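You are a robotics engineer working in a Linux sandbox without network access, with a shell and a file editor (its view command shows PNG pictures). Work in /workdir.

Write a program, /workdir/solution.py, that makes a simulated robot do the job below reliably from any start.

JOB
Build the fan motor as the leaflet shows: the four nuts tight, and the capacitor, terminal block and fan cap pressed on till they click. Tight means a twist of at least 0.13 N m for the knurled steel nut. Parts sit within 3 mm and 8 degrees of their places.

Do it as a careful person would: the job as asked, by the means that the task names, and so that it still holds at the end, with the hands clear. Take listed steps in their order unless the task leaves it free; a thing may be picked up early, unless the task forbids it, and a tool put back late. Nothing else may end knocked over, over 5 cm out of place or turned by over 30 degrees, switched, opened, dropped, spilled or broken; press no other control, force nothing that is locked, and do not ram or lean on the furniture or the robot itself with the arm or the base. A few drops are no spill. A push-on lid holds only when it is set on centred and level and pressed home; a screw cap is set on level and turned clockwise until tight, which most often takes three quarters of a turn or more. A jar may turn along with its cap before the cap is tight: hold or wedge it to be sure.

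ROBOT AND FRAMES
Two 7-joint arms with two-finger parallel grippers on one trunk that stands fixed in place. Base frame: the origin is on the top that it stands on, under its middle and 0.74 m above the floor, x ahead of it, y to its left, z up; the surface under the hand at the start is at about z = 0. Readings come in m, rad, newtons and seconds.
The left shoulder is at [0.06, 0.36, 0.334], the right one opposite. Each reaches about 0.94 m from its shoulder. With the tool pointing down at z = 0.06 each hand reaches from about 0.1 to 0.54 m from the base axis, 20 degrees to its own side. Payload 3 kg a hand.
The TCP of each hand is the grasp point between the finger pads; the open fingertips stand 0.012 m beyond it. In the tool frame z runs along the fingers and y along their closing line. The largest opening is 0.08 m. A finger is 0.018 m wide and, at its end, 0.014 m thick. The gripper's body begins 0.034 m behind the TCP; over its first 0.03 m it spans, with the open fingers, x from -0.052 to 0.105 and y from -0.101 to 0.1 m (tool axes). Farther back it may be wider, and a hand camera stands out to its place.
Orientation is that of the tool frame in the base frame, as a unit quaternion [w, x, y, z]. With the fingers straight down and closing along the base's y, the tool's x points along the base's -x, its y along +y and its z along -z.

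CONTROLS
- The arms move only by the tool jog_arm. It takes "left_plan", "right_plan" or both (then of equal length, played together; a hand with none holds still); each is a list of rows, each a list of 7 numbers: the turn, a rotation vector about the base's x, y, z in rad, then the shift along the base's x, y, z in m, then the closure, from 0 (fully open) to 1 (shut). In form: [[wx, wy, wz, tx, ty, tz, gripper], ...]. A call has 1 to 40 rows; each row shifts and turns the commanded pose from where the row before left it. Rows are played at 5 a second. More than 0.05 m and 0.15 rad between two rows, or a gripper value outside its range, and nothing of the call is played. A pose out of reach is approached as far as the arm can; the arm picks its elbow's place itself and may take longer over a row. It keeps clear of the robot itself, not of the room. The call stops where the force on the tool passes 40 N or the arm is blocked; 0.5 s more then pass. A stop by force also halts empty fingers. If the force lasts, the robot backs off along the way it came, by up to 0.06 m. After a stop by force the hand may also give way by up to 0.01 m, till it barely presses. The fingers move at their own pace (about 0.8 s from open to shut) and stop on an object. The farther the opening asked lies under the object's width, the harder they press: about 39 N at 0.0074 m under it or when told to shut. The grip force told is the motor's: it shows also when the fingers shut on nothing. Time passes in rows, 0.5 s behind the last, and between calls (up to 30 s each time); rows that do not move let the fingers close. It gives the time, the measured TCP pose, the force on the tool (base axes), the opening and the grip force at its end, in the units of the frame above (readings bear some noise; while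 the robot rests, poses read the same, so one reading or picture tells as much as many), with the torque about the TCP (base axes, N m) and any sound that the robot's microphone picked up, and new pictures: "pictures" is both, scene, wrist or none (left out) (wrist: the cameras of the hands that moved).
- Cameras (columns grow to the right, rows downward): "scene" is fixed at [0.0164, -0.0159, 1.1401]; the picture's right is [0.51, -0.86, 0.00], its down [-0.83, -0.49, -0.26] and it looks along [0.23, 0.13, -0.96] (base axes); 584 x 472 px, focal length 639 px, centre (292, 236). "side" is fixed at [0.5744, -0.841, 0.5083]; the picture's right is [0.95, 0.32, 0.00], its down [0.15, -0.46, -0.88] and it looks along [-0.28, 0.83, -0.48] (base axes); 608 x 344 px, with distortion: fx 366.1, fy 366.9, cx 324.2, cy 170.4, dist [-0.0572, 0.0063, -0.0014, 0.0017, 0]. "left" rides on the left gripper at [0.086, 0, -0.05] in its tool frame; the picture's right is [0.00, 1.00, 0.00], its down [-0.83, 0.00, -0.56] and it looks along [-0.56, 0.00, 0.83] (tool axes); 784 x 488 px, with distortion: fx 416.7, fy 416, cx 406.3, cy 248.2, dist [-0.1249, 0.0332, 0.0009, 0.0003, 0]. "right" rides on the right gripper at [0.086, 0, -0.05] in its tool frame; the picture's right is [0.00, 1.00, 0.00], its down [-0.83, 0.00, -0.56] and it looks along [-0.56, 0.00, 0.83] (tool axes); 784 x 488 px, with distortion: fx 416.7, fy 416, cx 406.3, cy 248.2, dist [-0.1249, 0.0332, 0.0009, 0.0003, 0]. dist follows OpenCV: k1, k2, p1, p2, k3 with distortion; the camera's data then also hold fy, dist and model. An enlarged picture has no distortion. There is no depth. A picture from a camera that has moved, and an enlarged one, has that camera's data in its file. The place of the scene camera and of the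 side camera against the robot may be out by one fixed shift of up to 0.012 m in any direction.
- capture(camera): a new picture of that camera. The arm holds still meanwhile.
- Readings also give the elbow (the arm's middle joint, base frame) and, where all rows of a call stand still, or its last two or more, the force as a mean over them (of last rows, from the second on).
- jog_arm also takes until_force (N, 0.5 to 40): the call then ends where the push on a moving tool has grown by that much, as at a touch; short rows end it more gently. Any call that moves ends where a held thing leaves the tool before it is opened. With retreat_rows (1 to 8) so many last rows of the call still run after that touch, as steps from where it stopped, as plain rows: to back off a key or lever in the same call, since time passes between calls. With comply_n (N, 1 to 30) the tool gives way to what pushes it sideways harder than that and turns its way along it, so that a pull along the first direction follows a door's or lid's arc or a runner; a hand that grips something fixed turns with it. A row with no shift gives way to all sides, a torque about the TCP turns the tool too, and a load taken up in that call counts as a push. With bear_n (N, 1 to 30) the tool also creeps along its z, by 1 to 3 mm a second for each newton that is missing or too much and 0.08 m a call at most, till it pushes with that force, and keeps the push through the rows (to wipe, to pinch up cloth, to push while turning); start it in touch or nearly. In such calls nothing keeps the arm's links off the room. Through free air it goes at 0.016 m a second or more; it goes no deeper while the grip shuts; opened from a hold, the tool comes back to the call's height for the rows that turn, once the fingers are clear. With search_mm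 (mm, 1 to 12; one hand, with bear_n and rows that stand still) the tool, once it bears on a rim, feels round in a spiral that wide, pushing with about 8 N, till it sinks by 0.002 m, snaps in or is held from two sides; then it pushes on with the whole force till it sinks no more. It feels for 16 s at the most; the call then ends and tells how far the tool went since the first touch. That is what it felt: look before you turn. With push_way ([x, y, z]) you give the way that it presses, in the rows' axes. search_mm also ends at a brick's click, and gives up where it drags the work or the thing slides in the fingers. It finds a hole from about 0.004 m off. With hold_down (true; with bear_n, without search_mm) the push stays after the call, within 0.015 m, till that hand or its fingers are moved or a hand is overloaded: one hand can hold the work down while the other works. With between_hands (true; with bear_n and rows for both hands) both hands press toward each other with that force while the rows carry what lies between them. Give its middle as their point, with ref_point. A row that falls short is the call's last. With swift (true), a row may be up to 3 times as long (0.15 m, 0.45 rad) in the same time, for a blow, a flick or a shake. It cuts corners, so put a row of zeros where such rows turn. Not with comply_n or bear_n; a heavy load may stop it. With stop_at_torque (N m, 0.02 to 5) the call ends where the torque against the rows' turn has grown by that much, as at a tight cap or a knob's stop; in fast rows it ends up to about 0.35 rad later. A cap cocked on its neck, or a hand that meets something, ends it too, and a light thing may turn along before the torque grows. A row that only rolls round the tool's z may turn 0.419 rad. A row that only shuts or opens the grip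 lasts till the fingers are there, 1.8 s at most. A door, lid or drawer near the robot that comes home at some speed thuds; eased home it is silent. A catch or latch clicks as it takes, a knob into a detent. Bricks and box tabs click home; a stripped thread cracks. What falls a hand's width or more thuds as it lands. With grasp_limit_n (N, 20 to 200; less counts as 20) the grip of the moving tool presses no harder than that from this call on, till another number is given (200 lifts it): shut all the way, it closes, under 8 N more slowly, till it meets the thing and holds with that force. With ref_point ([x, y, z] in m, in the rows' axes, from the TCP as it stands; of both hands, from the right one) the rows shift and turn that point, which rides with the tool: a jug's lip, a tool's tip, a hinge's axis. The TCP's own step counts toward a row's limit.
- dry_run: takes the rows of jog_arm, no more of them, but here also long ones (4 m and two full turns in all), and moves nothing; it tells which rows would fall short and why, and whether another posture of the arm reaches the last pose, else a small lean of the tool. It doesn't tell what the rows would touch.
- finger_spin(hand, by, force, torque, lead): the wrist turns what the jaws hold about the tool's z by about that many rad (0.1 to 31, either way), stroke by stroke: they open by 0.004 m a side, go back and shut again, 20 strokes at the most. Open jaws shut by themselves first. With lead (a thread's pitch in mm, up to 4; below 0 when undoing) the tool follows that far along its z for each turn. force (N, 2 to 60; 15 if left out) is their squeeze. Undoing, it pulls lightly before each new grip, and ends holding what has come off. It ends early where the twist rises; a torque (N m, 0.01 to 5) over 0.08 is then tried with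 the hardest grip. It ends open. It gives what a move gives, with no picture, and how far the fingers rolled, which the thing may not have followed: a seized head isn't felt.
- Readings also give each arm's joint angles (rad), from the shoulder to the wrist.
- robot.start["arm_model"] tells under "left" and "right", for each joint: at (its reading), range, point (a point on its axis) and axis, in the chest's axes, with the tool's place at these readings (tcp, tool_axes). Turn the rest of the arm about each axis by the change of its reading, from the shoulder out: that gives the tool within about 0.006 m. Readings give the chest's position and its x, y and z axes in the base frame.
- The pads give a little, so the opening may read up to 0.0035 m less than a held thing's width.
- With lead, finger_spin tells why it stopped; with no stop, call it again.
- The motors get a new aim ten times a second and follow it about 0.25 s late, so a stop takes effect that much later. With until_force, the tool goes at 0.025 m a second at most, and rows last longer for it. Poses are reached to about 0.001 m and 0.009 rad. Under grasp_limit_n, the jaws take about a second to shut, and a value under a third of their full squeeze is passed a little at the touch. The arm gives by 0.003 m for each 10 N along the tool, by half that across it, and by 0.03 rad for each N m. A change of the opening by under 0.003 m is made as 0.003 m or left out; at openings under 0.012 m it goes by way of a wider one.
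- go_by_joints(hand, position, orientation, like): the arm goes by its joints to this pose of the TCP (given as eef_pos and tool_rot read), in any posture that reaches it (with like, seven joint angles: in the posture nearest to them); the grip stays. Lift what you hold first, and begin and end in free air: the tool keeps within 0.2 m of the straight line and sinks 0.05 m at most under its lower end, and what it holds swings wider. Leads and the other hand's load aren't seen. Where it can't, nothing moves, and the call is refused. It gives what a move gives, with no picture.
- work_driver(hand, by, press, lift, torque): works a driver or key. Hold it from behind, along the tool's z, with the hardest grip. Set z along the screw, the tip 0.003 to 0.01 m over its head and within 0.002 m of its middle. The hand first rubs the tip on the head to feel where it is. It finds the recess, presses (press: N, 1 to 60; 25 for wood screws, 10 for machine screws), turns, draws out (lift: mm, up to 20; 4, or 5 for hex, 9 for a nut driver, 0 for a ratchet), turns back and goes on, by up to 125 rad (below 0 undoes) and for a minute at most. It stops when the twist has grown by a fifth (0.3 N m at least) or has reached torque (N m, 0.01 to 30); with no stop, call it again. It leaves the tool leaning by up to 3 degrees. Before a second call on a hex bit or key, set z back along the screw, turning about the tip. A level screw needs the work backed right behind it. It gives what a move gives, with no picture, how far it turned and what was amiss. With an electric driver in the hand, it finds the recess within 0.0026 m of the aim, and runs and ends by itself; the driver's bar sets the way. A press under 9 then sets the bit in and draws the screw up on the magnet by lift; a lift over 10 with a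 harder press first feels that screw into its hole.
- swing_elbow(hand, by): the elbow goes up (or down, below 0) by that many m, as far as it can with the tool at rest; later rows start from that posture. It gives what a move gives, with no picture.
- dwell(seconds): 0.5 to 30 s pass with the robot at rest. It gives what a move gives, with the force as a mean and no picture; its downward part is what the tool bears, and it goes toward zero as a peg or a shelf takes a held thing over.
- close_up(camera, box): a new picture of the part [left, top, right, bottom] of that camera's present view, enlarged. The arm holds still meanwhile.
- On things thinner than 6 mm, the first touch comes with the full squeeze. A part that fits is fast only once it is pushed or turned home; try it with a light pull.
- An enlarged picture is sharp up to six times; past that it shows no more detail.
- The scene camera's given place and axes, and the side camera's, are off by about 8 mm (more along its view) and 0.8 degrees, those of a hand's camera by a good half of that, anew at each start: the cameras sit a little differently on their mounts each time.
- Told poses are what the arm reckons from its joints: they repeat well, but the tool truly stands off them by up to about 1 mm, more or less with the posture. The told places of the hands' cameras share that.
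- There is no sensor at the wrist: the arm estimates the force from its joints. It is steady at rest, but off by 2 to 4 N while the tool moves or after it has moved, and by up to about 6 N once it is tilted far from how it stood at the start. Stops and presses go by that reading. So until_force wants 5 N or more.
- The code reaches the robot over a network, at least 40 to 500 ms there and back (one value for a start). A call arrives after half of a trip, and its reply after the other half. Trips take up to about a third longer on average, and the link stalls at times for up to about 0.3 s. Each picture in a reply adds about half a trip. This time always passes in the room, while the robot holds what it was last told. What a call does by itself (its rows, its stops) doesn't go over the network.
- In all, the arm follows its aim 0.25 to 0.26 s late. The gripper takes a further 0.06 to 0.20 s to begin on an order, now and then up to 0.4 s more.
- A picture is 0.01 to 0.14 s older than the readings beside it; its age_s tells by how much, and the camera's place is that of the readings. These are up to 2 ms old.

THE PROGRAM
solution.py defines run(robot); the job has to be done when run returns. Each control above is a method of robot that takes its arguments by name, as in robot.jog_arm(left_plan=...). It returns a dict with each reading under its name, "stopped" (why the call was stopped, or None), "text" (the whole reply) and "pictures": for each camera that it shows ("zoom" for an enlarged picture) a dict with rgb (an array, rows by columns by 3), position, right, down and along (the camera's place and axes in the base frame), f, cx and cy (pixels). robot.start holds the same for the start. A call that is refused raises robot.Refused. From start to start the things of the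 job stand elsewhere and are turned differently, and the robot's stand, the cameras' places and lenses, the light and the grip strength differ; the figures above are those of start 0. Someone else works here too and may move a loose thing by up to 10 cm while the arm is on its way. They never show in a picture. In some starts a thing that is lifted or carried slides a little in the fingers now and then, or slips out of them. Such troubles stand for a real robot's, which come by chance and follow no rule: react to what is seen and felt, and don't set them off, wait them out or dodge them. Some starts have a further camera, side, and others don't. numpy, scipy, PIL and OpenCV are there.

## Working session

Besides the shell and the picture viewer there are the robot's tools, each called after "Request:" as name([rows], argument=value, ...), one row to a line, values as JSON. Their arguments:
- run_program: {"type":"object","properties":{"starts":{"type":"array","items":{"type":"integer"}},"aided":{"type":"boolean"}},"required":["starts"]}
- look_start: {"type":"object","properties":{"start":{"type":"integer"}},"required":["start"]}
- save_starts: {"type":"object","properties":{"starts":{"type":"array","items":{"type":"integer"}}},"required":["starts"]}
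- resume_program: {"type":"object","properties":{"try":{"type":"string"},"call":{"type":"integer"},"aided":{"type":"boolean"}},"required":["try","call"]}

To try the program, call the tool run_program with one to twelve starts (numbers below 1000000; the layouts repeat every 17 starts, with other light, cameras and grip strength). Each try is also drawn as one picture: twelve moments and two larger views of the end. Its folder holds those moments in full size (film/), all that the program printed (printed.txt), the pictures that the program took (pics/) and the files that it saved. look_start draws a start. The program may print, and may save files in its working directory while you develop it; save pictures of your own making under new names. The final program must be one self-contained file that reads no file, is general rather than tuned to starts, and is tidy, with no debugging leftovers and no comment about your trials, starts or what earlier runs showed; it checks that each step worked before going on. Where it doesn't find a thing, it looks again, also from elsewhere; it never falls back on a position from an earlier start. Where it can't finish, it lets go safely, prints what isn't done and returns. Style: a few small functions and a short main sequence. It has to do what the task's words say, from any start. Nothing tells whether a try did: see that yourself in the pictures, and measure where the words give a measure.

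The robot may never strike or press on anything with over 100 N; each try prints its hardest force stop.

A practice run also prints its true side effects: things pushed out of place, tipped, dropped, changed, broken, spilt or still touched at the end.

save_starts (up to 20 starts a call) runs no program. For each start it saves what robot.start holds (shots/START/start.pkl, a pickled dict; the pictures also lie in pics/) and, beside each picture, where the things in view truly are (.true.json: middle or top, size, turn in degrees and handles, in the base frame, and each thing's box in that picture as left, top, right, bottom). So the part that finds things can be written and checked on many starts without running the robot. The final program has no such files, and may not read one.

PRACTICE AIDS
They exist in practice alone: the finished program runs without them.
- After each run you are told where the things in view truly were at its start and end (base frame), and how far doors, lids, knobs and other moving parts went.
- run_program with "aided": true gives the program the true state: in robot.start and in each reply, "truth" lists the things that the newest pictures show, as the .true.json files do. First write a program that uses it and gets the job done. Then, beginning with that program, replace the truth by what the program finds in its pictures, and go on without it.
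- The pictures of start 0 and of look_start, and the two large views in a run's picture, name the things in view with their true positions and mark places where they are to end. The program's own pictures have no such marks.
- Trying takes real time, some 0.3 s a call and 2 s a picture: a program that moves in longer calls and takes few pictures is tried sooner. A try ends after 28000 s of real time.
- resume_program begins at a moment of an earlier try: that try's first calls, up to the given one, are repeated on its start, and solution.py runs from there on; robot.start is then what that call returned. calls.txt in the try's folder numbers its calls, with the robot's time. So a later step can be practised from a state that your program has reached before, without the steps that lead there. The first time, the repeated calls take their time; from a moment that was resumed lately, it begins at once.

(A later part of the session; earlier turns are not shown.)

```bash
cd /workdir; cat src/d_see.py src/e_parts.py
```

```text
# ---------------------------------------------------------------- seeing

def ring(radius, z, at=(0, 0)):
    """Points along a level circle, each with its direction."""
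    a = spaced(0, 2 * np.pi, np.clip(1.5 / radius, 0.13, 0.4))[1:]
    return np.c_[at[0] + radius * np.cos(a), at[1] + radius * np.sin(a), z + 0 * a, -np.sin(a), np.cos(a), 0 * a]


def line(start, end):
    way = np.subtract(end, start)
    share = np.linspace(0.1, 0.9, int(np.clip(norm(way) / 1.5, 3, 14)))[:, None]
    return np.c_[start + share * way, 0 * share + way / norm(way)]


def polygon(corners):
    return np.vstack([line(a, b) for a, b in zip(corners, np.roll(corners, -1, axis=0))])


def rectangle(x, y, z):
    return polygon([(x[0], y[0], z), (x[1], y[0], z), (x[1], y[1], z), (x[0], y[1], z)])


def carried(matrix, edges):
    return np.c_[apply(matrix, edges[:, :3]), edges[:, 3:] @ matrix[:3, :3].T]


class Shape:
    """A thing's solids, its sharp edges, and the round solids whose outlines show."""

    def __init__(self, solids, edges, barrels=(), sweep=()):
        self.solids, self.edges, self.barrels, self.own = solids, np.vstack(edges), barrels, [solids]
        self.cloud, self.hull = cloud_of([*solids, *sweep], 4), cloud_of([*solids, *sweep], 25)
        self.height = self.cloud[:, 2].max()
        self.middle = np.array([0, 0, self.height / 2])
        self.radius = norm(self.cloud - self.middle, axis=1).max()

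    def edges_from(self, eye):
        edges = [self.edges]
        for barrel in self.barrels:
            way = eye[:2] - barrel.at
            for side in (1, -1) * int(norm(way) > 1.5 * barrel.outer):
                a = np.arctan2(way[1], way[0]) + side * np.arccos(barrel.outer / norm(way))
                edges.append(line(*[(*barrel.at + barrel.outer * np.array([np.cos(a), np.sin(a)]), z) for z in barrel.z]))
        edges = np.vstack(edges)
        return edges[~hidden(self.solids, edges[:, :3], eye)]


class Assembly:
    """The shape of the base together with the parts that are built onto it."""

    def __init__(self, base, parts):
        self.members = [(inv(base.frame) @ part.frame, part.shape) for part in parts]
        self.own, self.middle, self.radius = [part.shape.solids for part in parts], base.shape.middle, base.shape.radius

    def edges_from(self, eye):
        edges = np.vstack([carried(frame, shape.edges_from(apply(inv(frame), eye))) for frame, shape in self.members])
        for frame, shape in self.members:
            edges = edges[~hidden(shape.solids, apply(inv(frame), edges[:, :3]), apply(inv(frame), eye))]
        return edges


def hidden(solids, points, eye):
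    return np.any([solid.hides(points, eye) for solid in solids], axis=0)


class Picture:
    """An undistorted picture; screens are the (pose, solids) of what may stand in the way."""

    def __init__(self, data, arm, screens):
        self.rgb = cv2.GaussianBlur(data["rgb"].astype(np.float32), (0, 0), 0.7)
        self.focal, self.centre = data["f"], np.array([data["cx"], data["cy"]])
        self.size = np.array(self.rgb.shape[1::-1])
        self.told, self.arm, self.screens, self.fields = camera_pose(data), arm, screens, {}

    @property
    def camera(self):
        return self.told @ self.arm.mount_error

    def project(self, in_camera):
        return in_camera[:, :2] / in_camera[:, 2:] * self.focal + self.centre

    def pixels(self, points):
        return self.project(apply(inv(self.camera), np.atleast_2d(points)))

    def shows(self, pixels, border=3):
        return ((pixels > border) & (pixels < self.size - 1 - border)).all(axis=-1)

    def faces(self, point, border=10):
        ahead = apply(inv(self.camera), point)[2] > 60
        return ahead and self.shows(self.pixels(point), border)[0]

    def place(self, pixel, z):
        """The point at height z that a pixel shows."""
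        eye, way = self.camera[:3, 3], self.camera[:3, :3] @ [*(pixel - self.centre) / self.focal, 1]
        return eye + way * (z - eye[2]) / way[2]

    def unscreened(self, points, own=()):
        eye = self.camera[:3, 3]
        free = np.ones(len(points), bool)
        for frame, solids in self.screens:
            if solids not in own:
                free &= ~hidden(solids, apply(inv(frame), points), apply(inv(frame), eye))
        return free

    def clear_share(self, shape, frame):
        """The share of a shape that is in the picture and not behind other things."""
        points = apply(frame, shape.cloud[::3])
        return np.mean(self.unscreened(points, shape.own) & self.shows(self.pixels(points)))

    def outline(self, shape, frame):
        """The visible edge points of a shape, their pixels and the edges' normals there."""
        edges = shape.edges_from(apply(inv(frame), self.camera[:3, 3]))
        placed = carried(frame, edges)
        pixels = self.pixels(placed[:, :3])
        along = self.pixels(placed[:, :3] + 0.1 * placed[:, 3:]) - pixels
        normals = along[:, ::-1] * [1, -1] / (norm(along, axis=1, keepdims=True) + 1e-9)
        keep = self.unscreened(placed[:, :3], shape.own)
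        return edges[keep, :3], pixels[keep], normals[keep]

    def sample(self, pixels):
        pixels = pixels.astype(np.float32)
        return cv2.remap(self.rgb, pixels[..., 0], pixels[..., 1], cv2.INTER_CUBIC, borderMode=cv2.BORDER_REPLICATE)

    def field(self, shrink):
        """The edges of the shrunken picture as vectors of length up to 1 at twice their normals' angle."""
        if shrink not in self.fields:
            small = cv2.GaussianBlur(self.rgb, (0, 0), 0.6 * shrink)[::shrink, ::shrink]
            down, right = np.gradient(small, axis=(0, 1))
            xx, yy, xy = (right ** 2).sum(axis=2), (down ** 2).sum(axis=2), (right * down).sum(axis=2)
            self.fields[shrink] = np.dstack([xx - yy, 2 * xy]) / (xx + yy + 25)[..., None]
        return self.fields[shrink]

    def match(self, shape, frame, reach):
        """How well a shape's outline fits when it is shifted across the view by up to reach, and where it fits best."""
        middle = apply(inv(self.camera) @ frame, shape.middle)
        _, pixels, normals = self.outline(shape, frame)
        if len(pixels) < 12 or middle[2] < 40:
            return 0.0, frame
        scale = self.focal / middle[2]
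        shrink = int(max(1, round(scale * np.clip(shape.radius / 40, 0.3, 1.2))))
        pixels, span = np.round(pixels / shrink).astype(int), int(np.ceil(reach * scale / shrink))
        corner, field = pixels.min(axis=0), self.field(shrink)
        size = pixels.max(axis=0) - corner + 1
        if size.max() > 2 * max(field.shape):
            return 0.0, frame
        pattern = np.zeros((*size[::-1], 2), np.float32)
        np.add.at(pattern, tuple((pixels - corner).T[::-1]), np.c_[normals ** 2 @ [1, -1], 2 * normals.prod(axis=1)])
        window = cv2.warpAffine(field, np.c_[np.eye(2), span - corner], tuple(map(int, size + 2 * span)), flags=0)
        scores = cv2.GaussianBlur(cv2.matchTemplate(window, pattern, cv2.TM_CCORR), (0, 0), 0.5) / len(pixels)
        step = (np.array(np.unravel_index(scores.argmax(), scores.shape)[::-1]) - span) * shrink / scale
        return float(scores.max()), shift(*self.camera[:3, :2] @ step) @ frame

    def nearest_edges(self, pixels, normals, reach):
        """For each pixel the best edge within reach along its normal, and how far to trust that."""
        offsets = spaced(-np.ceil(reach) - 1, np.ceil(reach) + 1, 0.5)
        across = pixels[:, None] + offsets[:, None] * normals[:, None]
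        profile = sum(self.sample(across + k * (normals[:, ::-1] * [1, -1])[:, None]) for k in (-1.5, 0, 1.5)) / 3
        slope = norm(profile[:, 2:] - profile[:, :-2], axis=2)
        peaks = (slope[:, 1:-1] >= slope[:, 2:]) & (slope[:, 1:-1] > slope[:, :-2])
        merit = peaks * np.sqrt(slope[:, 1:-1]) * np.exp(-0.5 * (offsets[2:-2] / (0.6 * reach)) ** 2)
        best = merit.argmax(axis=1)
        before, peak, after = (slope[np.arange(len(best)), best + k] for k in range(3))
        offset = offsets[best + 2] + 0.25 * (before - after) / np.minimum(before - 2 * peak + after, -1e-6)
        trust = (merit.max(axis=1) > 0) * self.shows(pixels) * np.clip((peak - 2) / 8, 0, 1)
        return pixels + normals * np.where(trust > 0, offset, 0)[:, None], trust


def fit(shape, frame, pictures, doubt, reaches=(8, 5, 3, 2, 2), mount_doubt=None):
    """The pose at which a shape's edges lie best on those in the pictures, and the share found in the last picture.

    doubt tells how far the given pose may be out along and about its own axes (mm, rad). With mount_doubt, the
    camera's mount is corrected too.
    """
    arm, middle = pictures[0].arm, shift(*shape.middle)
    scale, mount = np.r_[doubt, mount_doubt or ()], arm.mount_error

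    def moved(x):
        x = x * scale
        if mount_doubt:
            arm.mount_error = mount @ pose(x[6:9], x[9:])
        return frame @ middle @ pose(x[:3], x[3:6]) @ inv(middle)

    def misses(x, matches):
        placed = moved(x)
        return np.concatenate([((picture.pixels(apply(placed, points)) - found) * normals).sum(axis=1)
                               for picture, points, normals, found, _ in matches])

    x = np.zeros(len(scale))
    for reach in reaches:
        placed = moved(x)
        outlines = [(picture, *picture.outline(shape, placed)) for picture in pictures]
        matches = [(picture, points, normals, *picture.nearest_edges(pixels, normals, reach))
                   for picture, points, pixels, normals in outlines if len(points)]
        if not matches or matches[-1][0] is not pictures[-1]:
            return frame, 0.0
        trust = np.concatenate([match[-1] for match in matches])
        miss = misses(x, matches)
        rates = np.stack([misses(x + step, matches) - miss for step in np.eye(len(x)) * 1e-3], axis=1) / 1e-3
        step = np.zeros(len(x))
        for _ in range(5):
            weight = trust / (1 + ((miss + rates @ step) / (0.3 * reach)) ** 2) / reach ** 2
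            step = -np.linalg.solve(rates.T * weight @ rates + np.eye(len(x)), rates.T @ (weight * miss) + x)
        x = x + step
    picture, _, _, found, trust = matches[-1]
    return moved(x), float(trust @ (abs(misses(x, matches[-1:])) < 1.5) / max(picture.shows(found).sum(), 30))


def locate(shape, frames, pictures, reach, doubt):
    """Searches the last picture round likely poses of a shape, and fits the first and the best finds to all pictures."""
    picture, starts, expected = pictures[-1], frames[:1], apply(frames[0], shape.middle)
    for _, frame in sorted((picture.match(shape, frame, reach) for frame in frames), key=lambda find: -find[0])[:3]:
        middle = apply(frame, shape.middle)
        at_height = picture.place(picture.pixels(middle)[0], expected[2])
        starts.append(shift(*at_height - middle) @ frame if doubt[2] < 1 else frame)
    scale = picture.focal / norm(expected - picture.camera[:3, 3])
    reaches = np.maximum(scale * np.array([1.2, 0.8, 0.5, 0.3, 0.2, 0.1]), 2)
    return max((fit(shape, start, pictures, doubt, reaches) for start in starts), key=lambda trial: trial[1])


# ---------------------------------------------------------------- the parts

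def rings(*sizes, at=(0, 0)):
    return np.vstack([ring(radius, z, at) for radius, z in sizes])


def repeated(edges, count):
    return np.vstack([carried(spin(z=2 * np.pi * k / count), edges) for k in range(count)])


def base_shape():
    studs = [Tube((12, 79), 2.5, at=stud) for stud in STUDS]
    solids = [Box((-89.6, 89.6), (-51.7, 51.7), (0, 11)), Tube((12, 32), 32.7, 29.1, AXIS), Tube((12, 28), 29, 26, AXIS),
              Tube((12, 22), 14.6, 11.8, AXIS), Tube((12, 23.6), 15.9, 13.6, SOCKET),
              Box((48, 76), (-36, -20), (12, 14.8)), Box((53.3, 70.7), (-30.8, -25.2), (15, 22))]
    edges = [rectangle((-89.6, 89.6), (-51.7, 51.7), 10.9), rectangle((-58, -12), (-48.9, -39.9), 12.2),
             rectangle((48, 76), (-36, -20), 14.8), rectangle((53.3, 70.7), (-30.8, -25.2), 22),
             rings((15.9, 23.6), (13.6, 23.6), at=SOCKET),
             rings((14.55, 21.9), (11.85, 21.9), (5.05, 16.8), (32.7, 31.9), (29.1, 31.9), at=AXIS)]
    return Shape(solids + studs + [Tube((79, 82), 1.5, at=stud) for stud in STUDS], edges, studs)


def shield_shape():
    ends = [(48.08, 0), (0, 48.08), (-48.08, 0), (0, -48.08)]
    solids = [Tube((0, 11), 15, 5.4), Tube((11, 17), 14.9, 11.6), Box((-42, 42), (-5, 5), (0, 5)),
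              Box((-5, 5), (-42, 42), (0, 5))] + [Tube((0, 5), 7.3, 3.3, end) for end in ends]
    arm = [line((14, 7.5, 5), (42, 4.9, 5)), line((14, -7.5, 5), (42, -4.9, 5)), rings((7.3, 4.9), (3.4, 4.9), at=ends[0])]
    return Shape(solids, [repeated(np.vstack(arm), 4), rings((14.8, 17), (11.8, 17), (5.4, 9.7))])


def fan_shape():
    corners = [(10.6, -4.8, 3.3), (38.2, -16.6, 3.3), (44.3, -11.9, 3.3), (45.8, 0, 6.8), (44.3, 11.9, 10.3),
               (38.2, 16.6, 10.3), (10.6, 4.8, 10.3)]
    blade = np.vstack([line(a, b) for a, b in zip(corners, corners[1:])])
    hub = Tube((0, 16), 11, 3.1)
    return Shape([hub], [repeated(blade, 5), rings((10.9, 15.9), (3.1, 16), (10.9, 0.1), (3.1, 0))], [hub],
                 sweep=[Tube((3, 11), 45, 11)])


def block_shape():
    x, y = (-13.2, 13.2), (-7.4, 7.4)
    edges = [rectangle(x, y, z) for z in (0, 9, 19.8)] + [line((a, b, 0), (a, b, 20)) for a in x for b in y]
    edges += [ring(2.4, 20, (a, 0)) for a in (-8, 0, 8)] + [rectangle((-9.2, 9.2), (-3.3, 3.3), 0)]
    return Shape([Box(x, y, (0, 19.9))], edges)


def leaflet_shape():
    rows = [line((x, y, 0), (x, y + 100, 0)) for x in (0, 94) for y in (-200, -100, 0, 100)]
    columns = [line((x, y, 0), (x + 87, y, 0)) for x in (7, 94) for y in (-210, -40, 121, 210)]
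    return Shape([Box((0, 300), (-210, 210), (-4, 0))], rows + columns + 2 * [rectangle((12, 79), (-180, -61), 0)])


def turned_shape(barrels, sizes, others=()):
    return Shape([*barrels, *others], [rings(*sizes)], barrels)


AXIS, SOCKET, HEADER, PITCH = (-35, 0), (62, 24), (62, -28), 0.8
STUDS = [(AXIS[0] + x, y) for x, y in ((-34, -34), (34, 34), (-34, 34), (34, -34))]
LEAFLET, PEG = leaflet_shape(), Tube((0, 22), 2.5).cloud(4)
STAND = turned_shape([], [(18.3, 24), (15.7, 24), (4.3, 9)], [Tube((0, 25), 18.3, 15.7), Tube((0, 6), 25)])
BEARING = turned_shape([Tube((0, 7), 11, 4.3)], [(r, z) for r in (4.7, 6.2, 9.4, 10.55) for z in (0, 7)])
STATOR = turned_shape([Tube((10, 36.4), 28.9, 15.9)],
                      [(28.8, 36.15), (15.9, 36.3), (28.8, 10.3), (15.1, 10.9), (25.4, 40.2), (17.1, 40.8)],
                      [Tube((0, 10), 24, 18.5), Tube((36.5, 46), 24, 18.5)])
ROTOR = turned_shape([Tube((14.2, 38.7), 14.7), Tube((42, 78.9), 3.9), Tube((78.9, 102), 3), Tube((0, 11), 3.9)],
                     [(13.45, 41.85), (14.7, 38.6), (14.65, 14.1), (3.87, 78.7), (2.1, 103), (13.4, 11)],
                     [Tube((11, 41.75), 13.4), Tube((102, 103), 2)])
SLEEVE = turned_shape([Tube((0.6, 55.4), 6, 2.8)], [(6, 55.4), (2.7, 55.1), (6, 0.5), (2.7, 0.9)],
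                      [Tube((0, 56), 5, 3.8)])
NUT = turned_shape([Tube((4.5, 12.3), 9, 3), Tube((0.3, 4.3), 5.45, 3.2)],
                   [(8.4, 13), (9, 12.3), (2.85, 12.5), (9, 4.4), (5.4, 0.2), (2.85, 0.3)], [Tube((0, 13), 5, 3.2)])
CAP = turned_shape([Tube((0, 12), 8)], [(8, 11.9), (6, 13.9), (8, 8.3), (8, 0.2), (4, 0)], [Tube((12, 14), 6)])
CAPACITOR = turned_shape([Tube((1, 45), 12.5)], [(12.55, 25.6), (12.55, 35.6), (12.5, 0.6), (11.9, 45.7), (10.6, 48.7)],
                         [Tube((0, 49), 11)])
UPRIGHT, LYING, INVERTED = np.eye(4), spin(y=np.pi / 2), spin(y=np.pi)
ASLANT = [spin(y=tilt) for tilt in (0.7, 1.15, 2, 2.6)]


@dataclass(eq=False)
class Kind:
    shape: Shape
    tips: tuple                # the ways it can rest, the usual one first
    grip: float = 0            # height of the tool point when it is held upright
    count: int = 1
    symmetry: int = 0          # how often it looks the same in a turn; 0 if it is round
    facings: tuple = ()        # the ways the hand may face on it, unless any will do
    tint: tuple = (0, 0)       # the shares of it that look red and green
    reversible: bool = False   # either end may go first; such parts are laid out on pegs


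ANY_WAY = (UPRIGHT, LYING, INVERTED)
# In the order in which they are looked for: the hardest to mistake first.
KINDS = {
    "base": Kind(base_shape(), (UPRIGHT,), symmetry=1),
    "fan": Kind(fan_shape(), (UPRIGHT,), 23, symmetry=5),
    "shield": Kind(shield_shape(), (UPRIGHT,), 19, symmetry=4, facings=yaws(4, np.pi / 4)),
    "bearing": Kind(BEARING, (UPRIGHT, LYING), 15.5, count=2, tint=(0.35, 0), reversible=True),
    "stator": Kind(STATOR, (UPRIGHT, LYING), 38, tint=(0.25, 0)),
    "sleeve": Kind(SLEEVE, (UPRIGHT, LYING), 56, count=4, reversible=True),
    "stand": Kind(STAND, (UPRIGHT,)),
    "cap": Kind(CAP, ANY_WAY, 18, tint=(0.9, 0)),
    "block": Kind(block_shape(), (LYING @ spin(z=np.pi / 2), *ANY_WAY), 22, symmetry=2, facings=yaws(2), tint=(0, 0.9)),
    "nut": Kind(NUT, ANY_WAY, 17.5, count=4),
    "capacitor": Kind(CAPACITOR, (LYING, UPRIGHT, INVERTED), 46),
    "rotor": Kind(ROTOR, (UPRIGHT, LYING), 75),
}
```

```bash
cd /workdir; cat src/f_cell.py src/g_find.py
```

```text
# ---------------------------------------------------------------- the work place

class Part:
    def __init__(self, name, frame):
        self.name, self.kind, self.shape, self.frame = name, KINDS[name], KINDS[name].shape, frame
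        self.built = name == "base"
        self.in_hand, self.upward, self.attempts = None, UP, 0

    @property
    def middle(self):
        return apply(self.frame, self.shape.middle)

    @property
    def cloud(self):
        return apply(self.frame, self.shape.cloud)

    def face(self, direction):
        """Of the part's own directions in which it has a face or its round side, the nearest one."""
        if abs(direction[2]) > 0.7:
            return np.sign(direction[2]) * UP
        across = direction * [1, 1, 0]
        if self.name == "block":
            across *= abs(across) == abs(across).max()
        return across / norm(across)

    def stand(self, upward):
        """Takes it that one of the part's own directions points straight up."""
        self.frame = about(self.middle, swing(self.frame[:3, :3] @ upward, UP)) @ self.frame


def unfold(robot):
    """Brings both hands in front of their shoulders, clear of the shelf."""
    plans = {}
    for side, shoulder in SHOULDER.items():
        step = np.array([350, shoulder[1], 250]) / 1000 - robot.start[f"{side}_eef_pos"]
        plans[f"{side}_plan"] = [[0, 0, 0, *map(float, step / 14), 0]] * 14 + [[0] * 7] * 3
    return robot.jog_arm(**plans, pictures="wrist")


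class Cell:
    """The robot and what is known about the things round it."""

    def __init__(self, robot):
        self.robot, self.room, self.unseen = robot, room_cloud(), Box((0, 650), (-650, 700), (110, 110)).cloud(15)
        self.parts, self.lost, self.mistaken, self.flat = [], [], [], []
        self.failed, self.placed, self.done = [], {}, []
        reply = unfold(robot)
        self.arms, self.at_work = [Arm(self, side, reply) for side in SHOULDER], None

    def named(self, name):
        return [part for part in self.parts if part.name == name]

    @property
    def base(self):
        return self.named("base")[0]

    def standing(self, but=None):
        return [part for part in self.parts if part is not but and part.in_hand is None]

    def obstacles(self, but=None):
        return np.vstack([self.room, self.unseen] + [part.cloud for part in self.standing(but)])

    def call_on(self, arm):
        """Gives the table to one arm."""
        if self.at_work is not arm:
            arm.other.rest()
            self.at_work = arm

    def arms_for(self, place):
        return sorted(self.arms, key=lambda arm: abs(norm((place - SHOULDER[arm.side])[:2]) - 430))

    def lose(self, part):
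        self.lost.append(part)
        if not part.built:
            self.parts.remove(part)

    def move_base(self, frame):
        change = frame @ inv(self.base.frame)
        for part in self.parts:
            if part.built:
                part.frame = change @ part.frame


def look(arm, centre, radius):
    """An enlarged picture of what lies within a radius of a point."""
    lens, cell = arm.lens, arm.cell
    seen = apply(inv(arm.tool @ arm.told_mount @ arm.mount_error), centre)
    corners = seen + [[-1.6 * radius, -radius, 0], [1.6 * radius, radius, 0]]
    corners[:, :2] = np.clip(corners[:, :2] / seen[2], -1.2, 1.2) * seen[2]
    matrix = np.array([[lens["f"], 0, lens["cx"]], [0, lens["fy"], lens["cy"]], [0, 0, 1]])
    pixels = cv2.projectPoints(corners, np.zeros(3), np.zeros(3), matrix, np.array(lens["dist"]))[0].reshape(2, 2)
    size = np.array(lens["rgb"].shape[1::-1])
    half = np.clip((pixels[1] - pixels[0]) / 2, size / 12, size / 2)
    middle = np.clip(pixels.mean(axis=0), half, size - half)
    data = cell.robot.close_up(camera=arm.side, box=[int(v) for v in (*middle - half, *middle + half)])["pictures"]["zoom"]
    arm.tool = camera_pose(data) @ inv(arm.told_mount)
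    screens = [(arm.tool, fingers(arm.gap))] + [(part.frame, part.shape.solids) for part in cell.standing()
                                                if norm(part.middle - centre) < radius + 120]
    if arm.load:
        screens.append((arm.tool @ arm.load.in_hand, arm.load.shape.solids))
    return Picture(data, arm, screens)


def view_pose(arm, centre, yaw, pitch, distance):
    turned = spin(z=yaw) @ spin(y=pitch) @ DOWN
    return shift(*centre - apply(turned @ arm.told_mount, [0, 0, distance])) @ turned


def view(arm, centre, radius=500, distance=350, yaw=0.0, pitch=0.6, aside=0.0):
    """A list of one picture of a point from about the given side, or an empty one if the arm cannot get there."""
    bearing, mirror = np.arctan2(*(centre - SHOULDER[arm.side])[1::-1]), SENSE[arm.side][0]
    changes = itertools.product((0, -0.4, 0.4), (0, 0.15, -0.15, 0.3, -0.3), (0, 30, -30), (0, -50, 50, -100, 100))
    try:
        arm.cell.call_on(arm)
        arm.reach([(2 * abs(turn) + 3 * abs(tip) + abs(back) / 60 + abs(step) / 40,
                    [view_pose(arm, centre, bearing + mirror * (yaw + turn), pitch + tip, distance + back)
                     @ shift(y=mirror * (aside + step))]) for turn, tip, back, step in changes])
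    except Trouble:
        return []
    return [look(arm, centre, radius)]


def rough_mount(arm, pictures, back):
    """Shifts the camera and the base till they agree, the camera being set back so far: (score, mount error, base)."""
    arm.mount_error, frame, shape = shift(z=-back), arm.cell.base.frame, arm.cell.base.shape
    for reach in (25, 15, 8):
        scores, frames = zip(*[picture.match(shape, frame, reach) for picture in pictures])
        steps = [(found - frame)[:3, 3] for found in frames]
        askew = np.mean([step @ picture.camera[:3, :3] for step, picture in zip(steps, pictures)], axis=0)
        arm.mount_error = arm.mount_error @ shift(*-askew)
        steps = [step - picture.camera[:3, :3] @ askew for step, picture in zip(steps, pictures)]
        frame = shift(*np.mean(steps, axis=0)[:2]) @ frame
    return sum(scores), arm.mount_error, level(frame, 0)


def calibrate(arm):
    """Finds how the camera sits on the hand from several views of the base."""
    base, pictures = arm.cell.base, []
    for yaw, pitch, aside in ((0, 0.6, 100), (0, 0.6, -100), (-0.9, 0, 0), (1.1, 0, 0), (3.0, 0, 0)):
        pictures += view(arm, base.middle - 15 * UP, 80, 250, yaw, pitch, aside)
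    trials = [rough_mount(arm, pictures, back) for back in range(-24, 25, 6) if len(pictures) >= 3]
    for _, arm.mount_error, frame in sorted(trials, key=lambda trial: -trial[0])[:3]:
        frame, _ = fit(base.shape, frame, pictures, (3, 3, 1, 0.003, 0.003, 0.02), (16, 12, 8, 5, 3, 2, 2),
                       (4, 4, 6, 0.012, 0.012, 0.012))
        if min(fit(base.shape, frame, [picture], (0.1,) * 3 + (0.001,) * 3, (2,))[1] for picture in pictures) > 0.55:
            arm.cell.move_base(frame)
            arm.calibrated = True
            return
    arm.mount_error = np.eye(4)


# ---------------------------------------------------------------- finding the parts

# The side from which the camera looks, and the places that the left arm shows it; mirrored for the right arm.
TOURS = [(0, [(430, 60), (430, 400), (200, 440), (190, 110)]), (0.9, [(520, 380), (330, 500), (90, 500), (130, 60), (340, 0)]),
         (-0.9, [(430, 60), (480, 450), (250, 330), (150, 160)])]


def seeds(picture):
    """(strength, pixel) of the places at which edges run in many directions, as they do on small things."""
    field = picture.field(2) * norm(picture.field(2), axis=2, keepdims=True)
    mix = cv2.GaussianBlur(norm(field, axis=2), (0, 0), 3) - norm(cv2.GaussianBlur(field, (0, 0), 3), axis=2)
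    peaks = (mix == cv2.dilate(mix, np.ones((11, 11)))) & (mix > 0.25)
    return zip(mix[peaks], 2.0 * np.argwhere(peaks)[:, ::-1])


def unexplained(cell, pictures):
    """(picture, pixel) of the seeds on the table that no known thing accounts for, the strongest first."""
    known, found = cKDTree(np.vstack([cell.room] + [part.cloud for part in cell.standing()])), []
    for picture in pictures:
        for strength, pixel in seeds(picture):
            ray = np.linspace(picture.place(pixel, 3), picture.place(pixel, 200), 70)
            if (picture.shows(pixel, 12) and -40 < ray[0, 0] < 700 and abs(ray[0, 1]) < 720
                    and picture.unscreened(ray[0] + ring(2, 0)[:, :3]).all()
                    and known.query(ray, distance_upper_bound=6)[0].min() > 6):
                found.append((strength, picture, pixel))
    return [seed[1:] for seed in sorted(found, key=lambda seed: -seed[0])]


def tint(picture, pixels):
    red, green, blue = picture.sample(pixels[None])[0].T
    return np.array([np.mean(0.72 * red > np.maximum(green, blue)), np.mean(0.8 * green > np.maximum(red, blue))])


def likeness(picture, kind, frame):
    """How much the picture looks like a part in a pose, in outline and colour."""
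    score = picture.match(kind.shape, frame, 1)[0] * min(picture.clear_share(kind.shape, frame) / 0.6, 1)
    colours = tint(picture, picture.pixels(apply(frame, kind.shape.cloud[::3])))
    return score - 0.5 * max(norm(colours - kind.tint) - 0.15, 0)


def rests(kind, tips, anchor):
    """Poses in which a part may rest on the table or on a mat, with its anchor over the origin."""
    frames = []
    for tip in tips:
        symmetry = kind.symmetry if abs(tip[2, 2]) > 0.99 else 1
        count = int(1.1 * kind.shape.radius + 36)
        frames += [turn @ tip @ shift(*-anchor) for turn in yaws(count)[:count // symmetry + 1 if symmetry else 1]]
    return [shift(z=3 - apply(frame, kind.shape.hull)[:, 2].min()) @ frame for frame in frames]


def cross_check(picture, pictures, kind, frame):
    """Fits a pose seen in one picture to all that show the place, and tells how well the best two bear it out."""
    middle = apply(frame, kind.shape.middle)
    views = [other for other in pictures if other is not picture and other.arm.calibrated and other.faces(middle)
             and other.unscreened(middle[None]).all()] + [picture]
    frame, _ = fit(kind.shape, frame, views, (4, 4, 4, 0.06, 0.06, 0.06), (5, 3, 2, 2))
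    scores = sorted(likeness(other, kind, frame) for other in views)
    lowest = apply(frame, kind.shape.hull)[:, 2].min()
    return np.mean(([scores[0] - 0.2] + scores)[-2:]) - max(-4 - lowest, lowest - 17, 0) / 30, frame


def distinct(found, shape):
    """Of (score, pose) finds the best one at each place, the best first."""
    kept = []
    for score, frame in sorted(found, key=lambda find: -find[0]):
        if all(norm(apply(frame - other, shape.middle)) > 14 for _, other in kept):
            kept.append((score, frame))
    return kept


def candidates(cell, name, pictures, tips, wanted):
    """(score, pose) of what look like parts of a kind that are not known yet, the likeliest first."""
    kind, found = KINDS[name], []
    tried = [place for mistaken, place in cell.mistaken if mistaken == name]
    anchor = np.array([*AXIS, 20.0]) if name == "base" else kind.shape.middle
    frames, reach = rests(kind, tips, anchor), np.clip(0.8 * kind.shape.radius, 10, 26)
    for picture, pixel in unexplained(cell, pictures):
        place = picture.place(pixel, apply(frames[0], anchor)[2])
        colours = tint(picture, pixel + ring(5, 0)[:, :2])
        if any(norm(place - other) < 10 for other in tried) or (np.subtract(kind.tint, colours) > 0.75).any():
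            continue
        tried.append(place)
        starts = [shift(*picture.place(pixel, apply(frame, anchor)[2])[:2]) @ frame for frame in frames]
        (score, frame), start = max(((picture.match(kind.shape, start, reach), start) for start in starts),
                                    key=lambda trial: trial[0][0])
        seen = apply(frame, anchor)
        for raised in (0, 10) if score > 0.27 else ():
            place = picture.place(picture.pixels(seen)[0], apply(start, anchor)[2] + raised)
            found = distinct(found + [cross_check(picture, pictures, kind, shift(*place - seen) @ frame)], kind.shape)
        if sum(score > (0.55 if kind.shape.radius > 55 else 0.75) for score, _ in found) >= wanted:
            break
    return [find for find in found if find[0] > 0.35]


def variants(part, picture):
    """(handicap, poses) of a part: as it is known, tipped a little, resting in any of its ways, and leaning."""
    def sighted(frames):
        pixel = picture.pixels(part.middle)[0]
        return [shift(*picture.place(pixel, frame[2] @ [*part.shape.middle, 1])[:2]) @ frame for frame in frames]

    yield 0, [about(part.middle, spin(z=yaw)) @ part.frame for yaw in (0, 0.1, -0.1, 0.2, -0.2)]
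    yield 0.03, [about(part.middle, yaw @ spin(x=tilt) @ yaw.T) @ part.frame for tilt in (0.2, 0.45) for yaw in yaws(8)]
    aslant = ASLANT[:2 * len(part.kind.tips) - 2]
    for handicap, tip in [(0.04, tip) for tip in part.kind.tips] + [(0.08, tip) for tip in aslant]:
        frames = sighted(rests(part.kind, [tip], part.shape.middle))
        yield from ((handicap, frames[first:first + 12]) for first in range(0, len(frames), 12))


def recognise(part, picture, least):
    """Finds a part in an enlarged picture of its place, and tells whether it scores at least so much there."""
    best, best_frame = 0, None
    for handicap, frames in variants(part, picture):
        frame, score = locate(part.shape, frames, [picture], 12, (3, 3, 3, 0.15, 0.15, 0.15))
        score += likeness(picture, part.kind, frame) - handicap
        best, best_frame = (score, frame) if score > best else (best, best_frame)
        if best > 1.55:
            break
    if best > least:
        part.frame = best_frame
    return best > least


def confirmed(cell, part):
    """Whether one of a few closer looks bears a find out."""
    pictures = (picture for arm in cell.arms_for(part.middle) for yaw, pitch in ((0, 0.15), (1.1, 0.4), (-1.1, 0.4))
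                for picture in view(arm, part.middle, part.shape.radius + 15, 270, yaw, pitch))
    if any(recognise(part, picture, 1.0) for picture in itertools.islice(pictures, 3)):
        return True
    cell.mistaken.append((part.name, part.middle))
    return False


def is_new(cell, part):
    return all(other.built or norm((other.middle - part.middle)[:2]) > 12 for other in cell.named(part.name))


def missing(cell):
    return [name for name, kind in KINDS.items() if len(cell.named(name)) < kind.count]


def add_parts(cell, names, pictures, sure=0.62):
    """Adds the parts that the pictures show: first those that rest in the usual way, then any."""
    for usual, name in itertools.product((True, False), names):
        kind = KINDS[name]
        wanted, tips = kind.count - len(cell.named(name)), kind.tips[:1] if usual else kind.tips[1:]
        for score, frame in candidates(cell, name, pictures, tips, wanted)[:wanted + 1] if wanted and tips else ():
            part = Part(name, frame)
            if name in missing(cell) and (score > sure or part.built or confirmed(cell, part)) and is_new(cell, part):
                cell.parts.append(part)
                for picture in pictures:
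                    picture.screens.append((part.frame, kind.shape.solids))


def find_leaflet(pictures):
    frames = [shift(x, y, 6) @ spin(z=yaw) @ spin(y=np.radians(-60))
              for x in range(450, 551, 25) for y in range(-150, 151, 25) for yaw in (-0.03, 0, 0.03)]
    score, frame = max((picture.match(LEAFLET, frame, 16) for picture in pictures for frame in frames
                        if picture.faces(frame[:3, 3], 100)), key=lambda trial: trial[0], default=(0, None))
    return frame if score > 0.45 else None


def flat_spots(cell, pictures):
    """Places in front of the robot round which some picture shows no edge but those of the loose parts."""
    disc, spots = np.vstack([ring(radius, 0)[:, :3] for radius in range(2, 40, 3)]), set()
    for picture in pictures:
        loose = cKDTree(picture.pixels(np.vstack([part.cloud for part in cell.parts if part.kind.grip])))
        for place in itertools.product(range(130, 461, 15), range(-330, 331, 15), [3]):
            if place not in spots and picture.faces(place, 50) and picture.shows(picture.pixels(disc + place)).all():
                pixels = picture.pixels(disc + place)
                columns, rows = (pixels[loose.query(pixels, distance_upper_bound=13)[0] > 12] / 2).astype(int).T
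                if len(rows) > len(disc) / 2 and norm(picture.field(2)[rows, columns], axis=1).max() < 0.7:
                    spots.add(place)
    return np.reshape(sorted(spots), (-1, 3))


def tour(cell, yaw, places):
    """Pictures of the whole table."""
    return [picture for arm in sorted(cell.arms, key=lambda arm: arm is not cell.at_work) for x, y in places
            for picture in view(arm, np.array([x, -SENSE[arm.side][0] * y, 0.0]), yaw=yaw)]


def calibrate_on_base(cell, pictures):
    """Finds the base and calibrates both cameras on it; forgets the base again if that fails."""
    add_parts(cell, ["base"], pictures)
    for arm in sorted(cell.arms, key=lambda arm: arm is not cell.at_work):
        if cell.parts and not arm.calibrated:
            calibrate(arm)
            if not arm.calibrated:
                cell.parts.clear()


def survey(cell):
    """Tours the table till the leaflet, the base and all parts are found."""
    pictures = []
    for yaw, places in TOURS:
        latest = tour(cell, yaw, places)
        pictures += latest
        if not cell.parts:
            cell.room = room_cloud(find_leaflet(pictures))
            calibrate_on_base(cell, latest)
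        if cell.parts:
            add_parts(cell, missing(cell), pictures)
        if set(missing(cell)) <= {"stand"}:
            pegs = [apply(level(part.frame, 0), PEG) for part in cell.parts if part.kind.reversible]
            cell.flat, cell.unseen = flat_spots(cell, pictures), np.vstack(pegs)
            return
    raise Trouble(f"not found: {', '.join(missing(cell))}")


def locate_base(cell, pictures, reach, swivel):
    """Finds the base with all that is built onto it, up to a reach and a swivel away; tells whether it was seen."""
    base = cell.base
    shape = Assembly(base, [part for part in cell.parts if part.built])
    frames = [about(base.middle, spin(z=yaw)) @ level(base.frame, 0) for yaw in [0, *spaced(-swivel, swivel, 0.02)]]
    frame, score = locate(shape, frames, pictures, reach, (reach / 30 + 0.8,) * 2 + (0.4, 0.002, 0.002, 0.015))
    if score > 0.3:
        cell.move_base(frame)
    return score > 0.3


def find_again(cell, part):
    """Looks for a thing that has gone from its place: first round that place, then all over the table."""
    place, pictures, cell.mistaken = part.middle * [1, 1, 0], [], []
    arms = [cell.at_work] if cell.at_work.load else cell.arms_for(place)
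    nearby = (view(arm, place, yaw=yaw) for arm in arms for yaw in (0, 0.9, -0.9))
    for latest in itertools.chain(nearby, (tour(cell, *way) for way in TOURS if not cell.at_work.load)):
        pictures += latest
        if part.built:
            if any(locate_base(cell, [picture], 120, 0.8) for picture in latest):
                return
        elif latest:
            add_parts(cell, [part.name], pictures, sure=np.inf)
            if part.name not in missing(cell):
                return
    raise Trouble(f"the {part.name} was not found again")
```

```bash
cd /workdir; ls runs/033_start82 | head -30; wc -l runs/033_start82/log.txt; cat tmp/dev.py | head -150
```

```text
calls.txt
film
film.png
log.txt
o055_stator.jpg
o057_rotor.jpg
o062_bearing.jpg
o064_bearing.jpg
o066_bearing.jpg
o074_bearing.jpg
o075_base.jpg
o077_bearing.jpg
o078_base.jpg
o085_base.jpg
o089_built_bearing.jpg
o093_stator.jpg
o095_stator.jpg
o097_stator.jpg
o102_stator.jpg
o103_base.jpg
o105_stator.jpg
o106_base.jpg
o110_built_stator.jpg
o113_rotor.jpg
o115_rotor.jpg
o117_rotor.jpg
o122_rotor.jpg
o123_base.jpg
o125_rotor.jpg
o126_base.jpg
703 runs/033_start82/log.txt


# ================================================================ dev layer
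import pickle,time,sys,traceback
np.set_printoptions(precision=2,suppress=True,linewidth=200)
def vec(M): return np.r_[M[:3,3],turn_of(M)*1000]
SPY=[]; LOG=[]; SUMMARY=[]; OVERLAYS=True
def log(*a):
    if not LOG: LOG.append(open('log.txt','w'))
    print(f'[{SPY[0].n} {SPY[0].time:.0f}s cpu{time.process_time():.0f} w{time.time()-SPY[0].t0:.0f}]' if SPY else '',*[round(float(x),2) if isinstance(x,(float,np.floating)) else x for x in a],file=LOG[0],flush=True)
class Spy:
    def __init__(s,robot): s.robot=robot; s.start=robot.start; s.Refused=robot.Refused; s.n=0; s.time=0; s.last={}; s.truth=[]; s.t0=time.time(); SPY[:]=[s]
    def __getattr__(s,name):
        def call(**k):
            s.n+=1
            try: r=getattr(s.robot,name)(**k)
            except s.Refused as e: log('   > REFUSED',name,str(e)[:200]); raise
            s.time=r.get('time_s',s.time); s.truth=r.get('truth') or []
            if name!='close_up':
                s.last=r; opts={a:b for a,b in k.items() if a in('until_force','bear_n','search_mm','by','force','torque')}
                for l in r['text'].split('\n'):
                    if l and not l.startswith(('time_s','left_','right_','chest','stops so','left joints allow','right joints allow','pictures','head','hardest')): log('   >',name,opts or '',l[:330].split('the force on the tool changed')[0])
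            return r
        return call
def overlay(p,items,name=''):
    if not OVERLAYS: return
    im=np.ascontiguousarray(p.rgb.clip(0,255).astype(np.uint8))
    for shape,frame in items:
        for u in p.outline(shape,frame)[1]:
            if abs(u).max()<5000: cv2.circle(im,tuple((u*16).astype(int)),16,(255,255,0),-1,cv2.LINE_AA,4)
    cv2.imwrite(f'o{SPY[0].n:03d}{name}.jpg',im[...,::-1],[1,80])
def name_of(shape): return next((n for n,k in KINDS.items() if k.shape is shape),'base')
def after(name,hook=None,before=None):
    f=globals()[name]
    def g(*a,**k):
        token=before(*a,**k) if before else None
        r=f(*a,**k)
        if hook: hook(r,token,*a,**k)
        return r
    globals()[name]=g
def force(arm): return np.array(SPY[0].last.get(arm.side+'_wrist_force',[0,0,0]))
def true_error(n,middle):
    try:
        T=SPY[0].truth; T=T.get('things',[]) if isinstance(T,dict) else T
        c=[(np.array(t['centre'])*1000,t.get('tilt')) for t in T if 'centre' in t and t['name'].split()[-1].startswith(n[:4])]
        c,tilt=min(c,key=lambda c:norm(c[0]-middle)); return f'ERR{(middle-c).round(1)}t{tilt}'
    except Exception: return ''
def h_locate(r,t,shape,frames,pictures,reach,doubt):
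    p=pictures[-1]; n=name_of(shape); who=sys._getframe(3 if n=='base' else 2).f_code.co_name; near=frames[0]
    if who=='recognise': LAST[:]=[p]; SCORES.append(round(r[1]+likeness(p,KINDS[n],r[0]),2)); return
    log('  see',who,n,'fit',r[1],'like',likeness(p,KINDS[n],r[0]),'clear',p.clear_share(KINDS[n].shape,r[0]),vec(r[0]),*(['d',(apply(r[0]-near,shape.middle))] if near is not None else []),true_error(n,apply(r[0],shape.middle)))
    overlay(p,[(shape,r[0])],'_'+n)
LAST=[]; SCORES=[]
after('locate',h_locate)
def h_rec(r,t,part,p,least):
    log('  see recognise',part.name,'fit 0 like',likeness(p,part.kind,part.frame),'clear',p.clear_share(part.shape,part.frame),vec(part.frame),true_error(part.name,part.middle),SCORES); SCORES.clear(); overlay(p,[(part.shape,part.frame)],'_'+part.name)
after('recognise',h_rec)
after('stroke',lambda r,t,arm,b,f: log('     stroke',b,arm.tool[:3,3],force(arm),'gap',arm.gap,arm.joints))
def h_load(r,t,arm): log('  held',arm.load.name,'gap',arm.gap,vec(inv(DOWN)@t),'change',vec(arm.load.in_hand@inv(t)))
after('check_load',h_load,lambda arm:arm.load.in_hand.copy())
after('close_on',lambda r,t,arm,part: log('  gripped',part.name,arm.gap,'want',width_at(part,part.in_hand),'N',SPY[0].last.get(arm.side+'_grasp_force'),force(arm)))
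after('pick',before=lambda arm,part,path: log('PICK',arm.side,part.name,part.middle,'top',path[0][:3,3],'tool',vec(path[-1]),'slant',(path[1]-path[2])[:3,3],arm.joints))
after('set_down',lambda r,t,arm: log('  set down',t.middle,t.frame[2,:3]),lambda arm:(log('SET',arm.side),arm.load)[1])
after('install',before=lambda arm,step: log('INSTALL',arm.side,step.name,step.place))
after('lower',lambda r,t,arm,step,tool: log('  lowered',(arm.tool-tool)[:3,3],force(arm),arm.joints,repr(arm.heard)))
after('let_go',lambda r,t,arm,step,play=4: log('  let go',arm.gap,force(arm),repr(arm.heard)))
for s_ in STEPS:
    if s_.finish.__name__=='let_go': s_.finish=let_go
after('calibrate',lambda r,t,arm: log('CAL',arm.side,arm.calibrated,vec(arm.mount_error),vec(arm.cell.base.frame)))
after('candidates',lambda r,t,cell,name,*a: log('  cand',name,*[f'{s:.2f}@{apply(f,KINDS[name].shape.middle).round()}' for s,f in r[:6]]))
after('find_again',before=lambda cell,part: log('FIND',part.name,part.middle))
after('find_leaflet',lambda r,t,p: log('leaflet',None if r is None else vec(r)))
after('mend',before=lambda cell,step:log('MEND',step.name))
after('view',lambda r,t,arm,centre,*a,**k: r or log('  no view',arm.side,centre))
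_fit=fit
def proud(arm,part,_proud=proud):
    global fit
    seen=[]
    def fit(*a): r=_fit(*a); seen.append((r[1],r[0],a[2][0])); return r
    try: h=_proud(arm,part)
    finally: fit=_fit
    s,f,p=max(seen,key=lambda x:x[0]); log('  proud',part.name,h,'fit',s,'like',likeness(p,part.kind,f),'clear',p.clear_share(part.shape,f),vec(inv(part.frame)@f),true_error(part.name,part.middle)); overlay(p,[(part.shape,f)],'_built_'+part.name)
    return h
def _trouble(self,*a):
    Exception.__init__(self,*a); log('TROUBLE',*a,'in',*[f.name for f in traceback.extract_stack()[-6:-1] if f.name!='g'])
    if not isinstance(self,OutOfReach): SUMMARY.append(f'{SPY[0].n}: {str(a[0])[:60]}')
Trouble.__init__=_trouble
def _cmd(self,control,_c=Arm.command,**k):
    r=_c(self,control,**k)
    if 'bear_n' in k or control=='finger_spin' or ('until_force' in k and r['stopped']): log('     at',self.tool[:3,3],force(self),r.get(self.side+'_moment'),'gap',self.gap)
    return r
Arm.command=_cmd
def save_state(cell,step):
    st=dict(parts=[(p.name,p.frame,p.built) for p in cell.parts],room=cell.room.astype(np.float32),flat=cell.flat,done=len(cell.done),at_work=cell.at_work.side,
            arms={a.side:(a.told_mount,a.mount_error,a.parked) for a in cell.arms})
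    if cell.done: st['room']=None
    pickle.dump(st,open(f'state{SPY[0].n:03d}_{len(cell.done)}{step.name}.pkl','wb')); log('STEP',len(cell.done),step.name)
after('build',before=save_state)
RESUME=None
def resumed(robot):
    import glob,os
    global unfold
    st=pickle.load(open(RESUME,'rb')); SPY[0].n=int(RESUME.split('state')[-1][:3])
    def unfold(r): return r.jog_arm(left_plan=[[0]*7],right_plan=[[0]*7],pictures='wrist')
    cell=_Cell(robot); cell.room=pickle.load(open(glob.glob(os.path.dirname(RESUME)+'/state*_0bearing.pkl')[0],'rb'))['room'].astype(float)
    cell.flat,cell.unseen,cell.done=st['flat'],np.zeros((0,3)),STEPS[:st['done']]
    for k,f,b in st['parts']: p=Part(k,f); p.built=b; cell.parts.append(p)
    for a in cell.arms:
        a.told_mount,a.mount_error,a.parked=st['arms'][a.side]; a.calibrated=True
        if a.side==st['at_work']: cell.at_work=a
    return cell
_run,_Cell=run,Cell
def run(robot):
    global Cell,survey,build
    if RESUME:
        Cell=resumed; survey=lambda cell:None; b=build; build=lambda cell,step: step in cell.done or b(cell,step)
    try: _run(Spy(robot))
    except Exception: log(traceback.format_exc()); print(traceback.format_exc()[-700:])
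    print('calls',SPY[0].n,'cpu',round(time.process_time()),'|','; '.join(SUMMARY)[:900])
```

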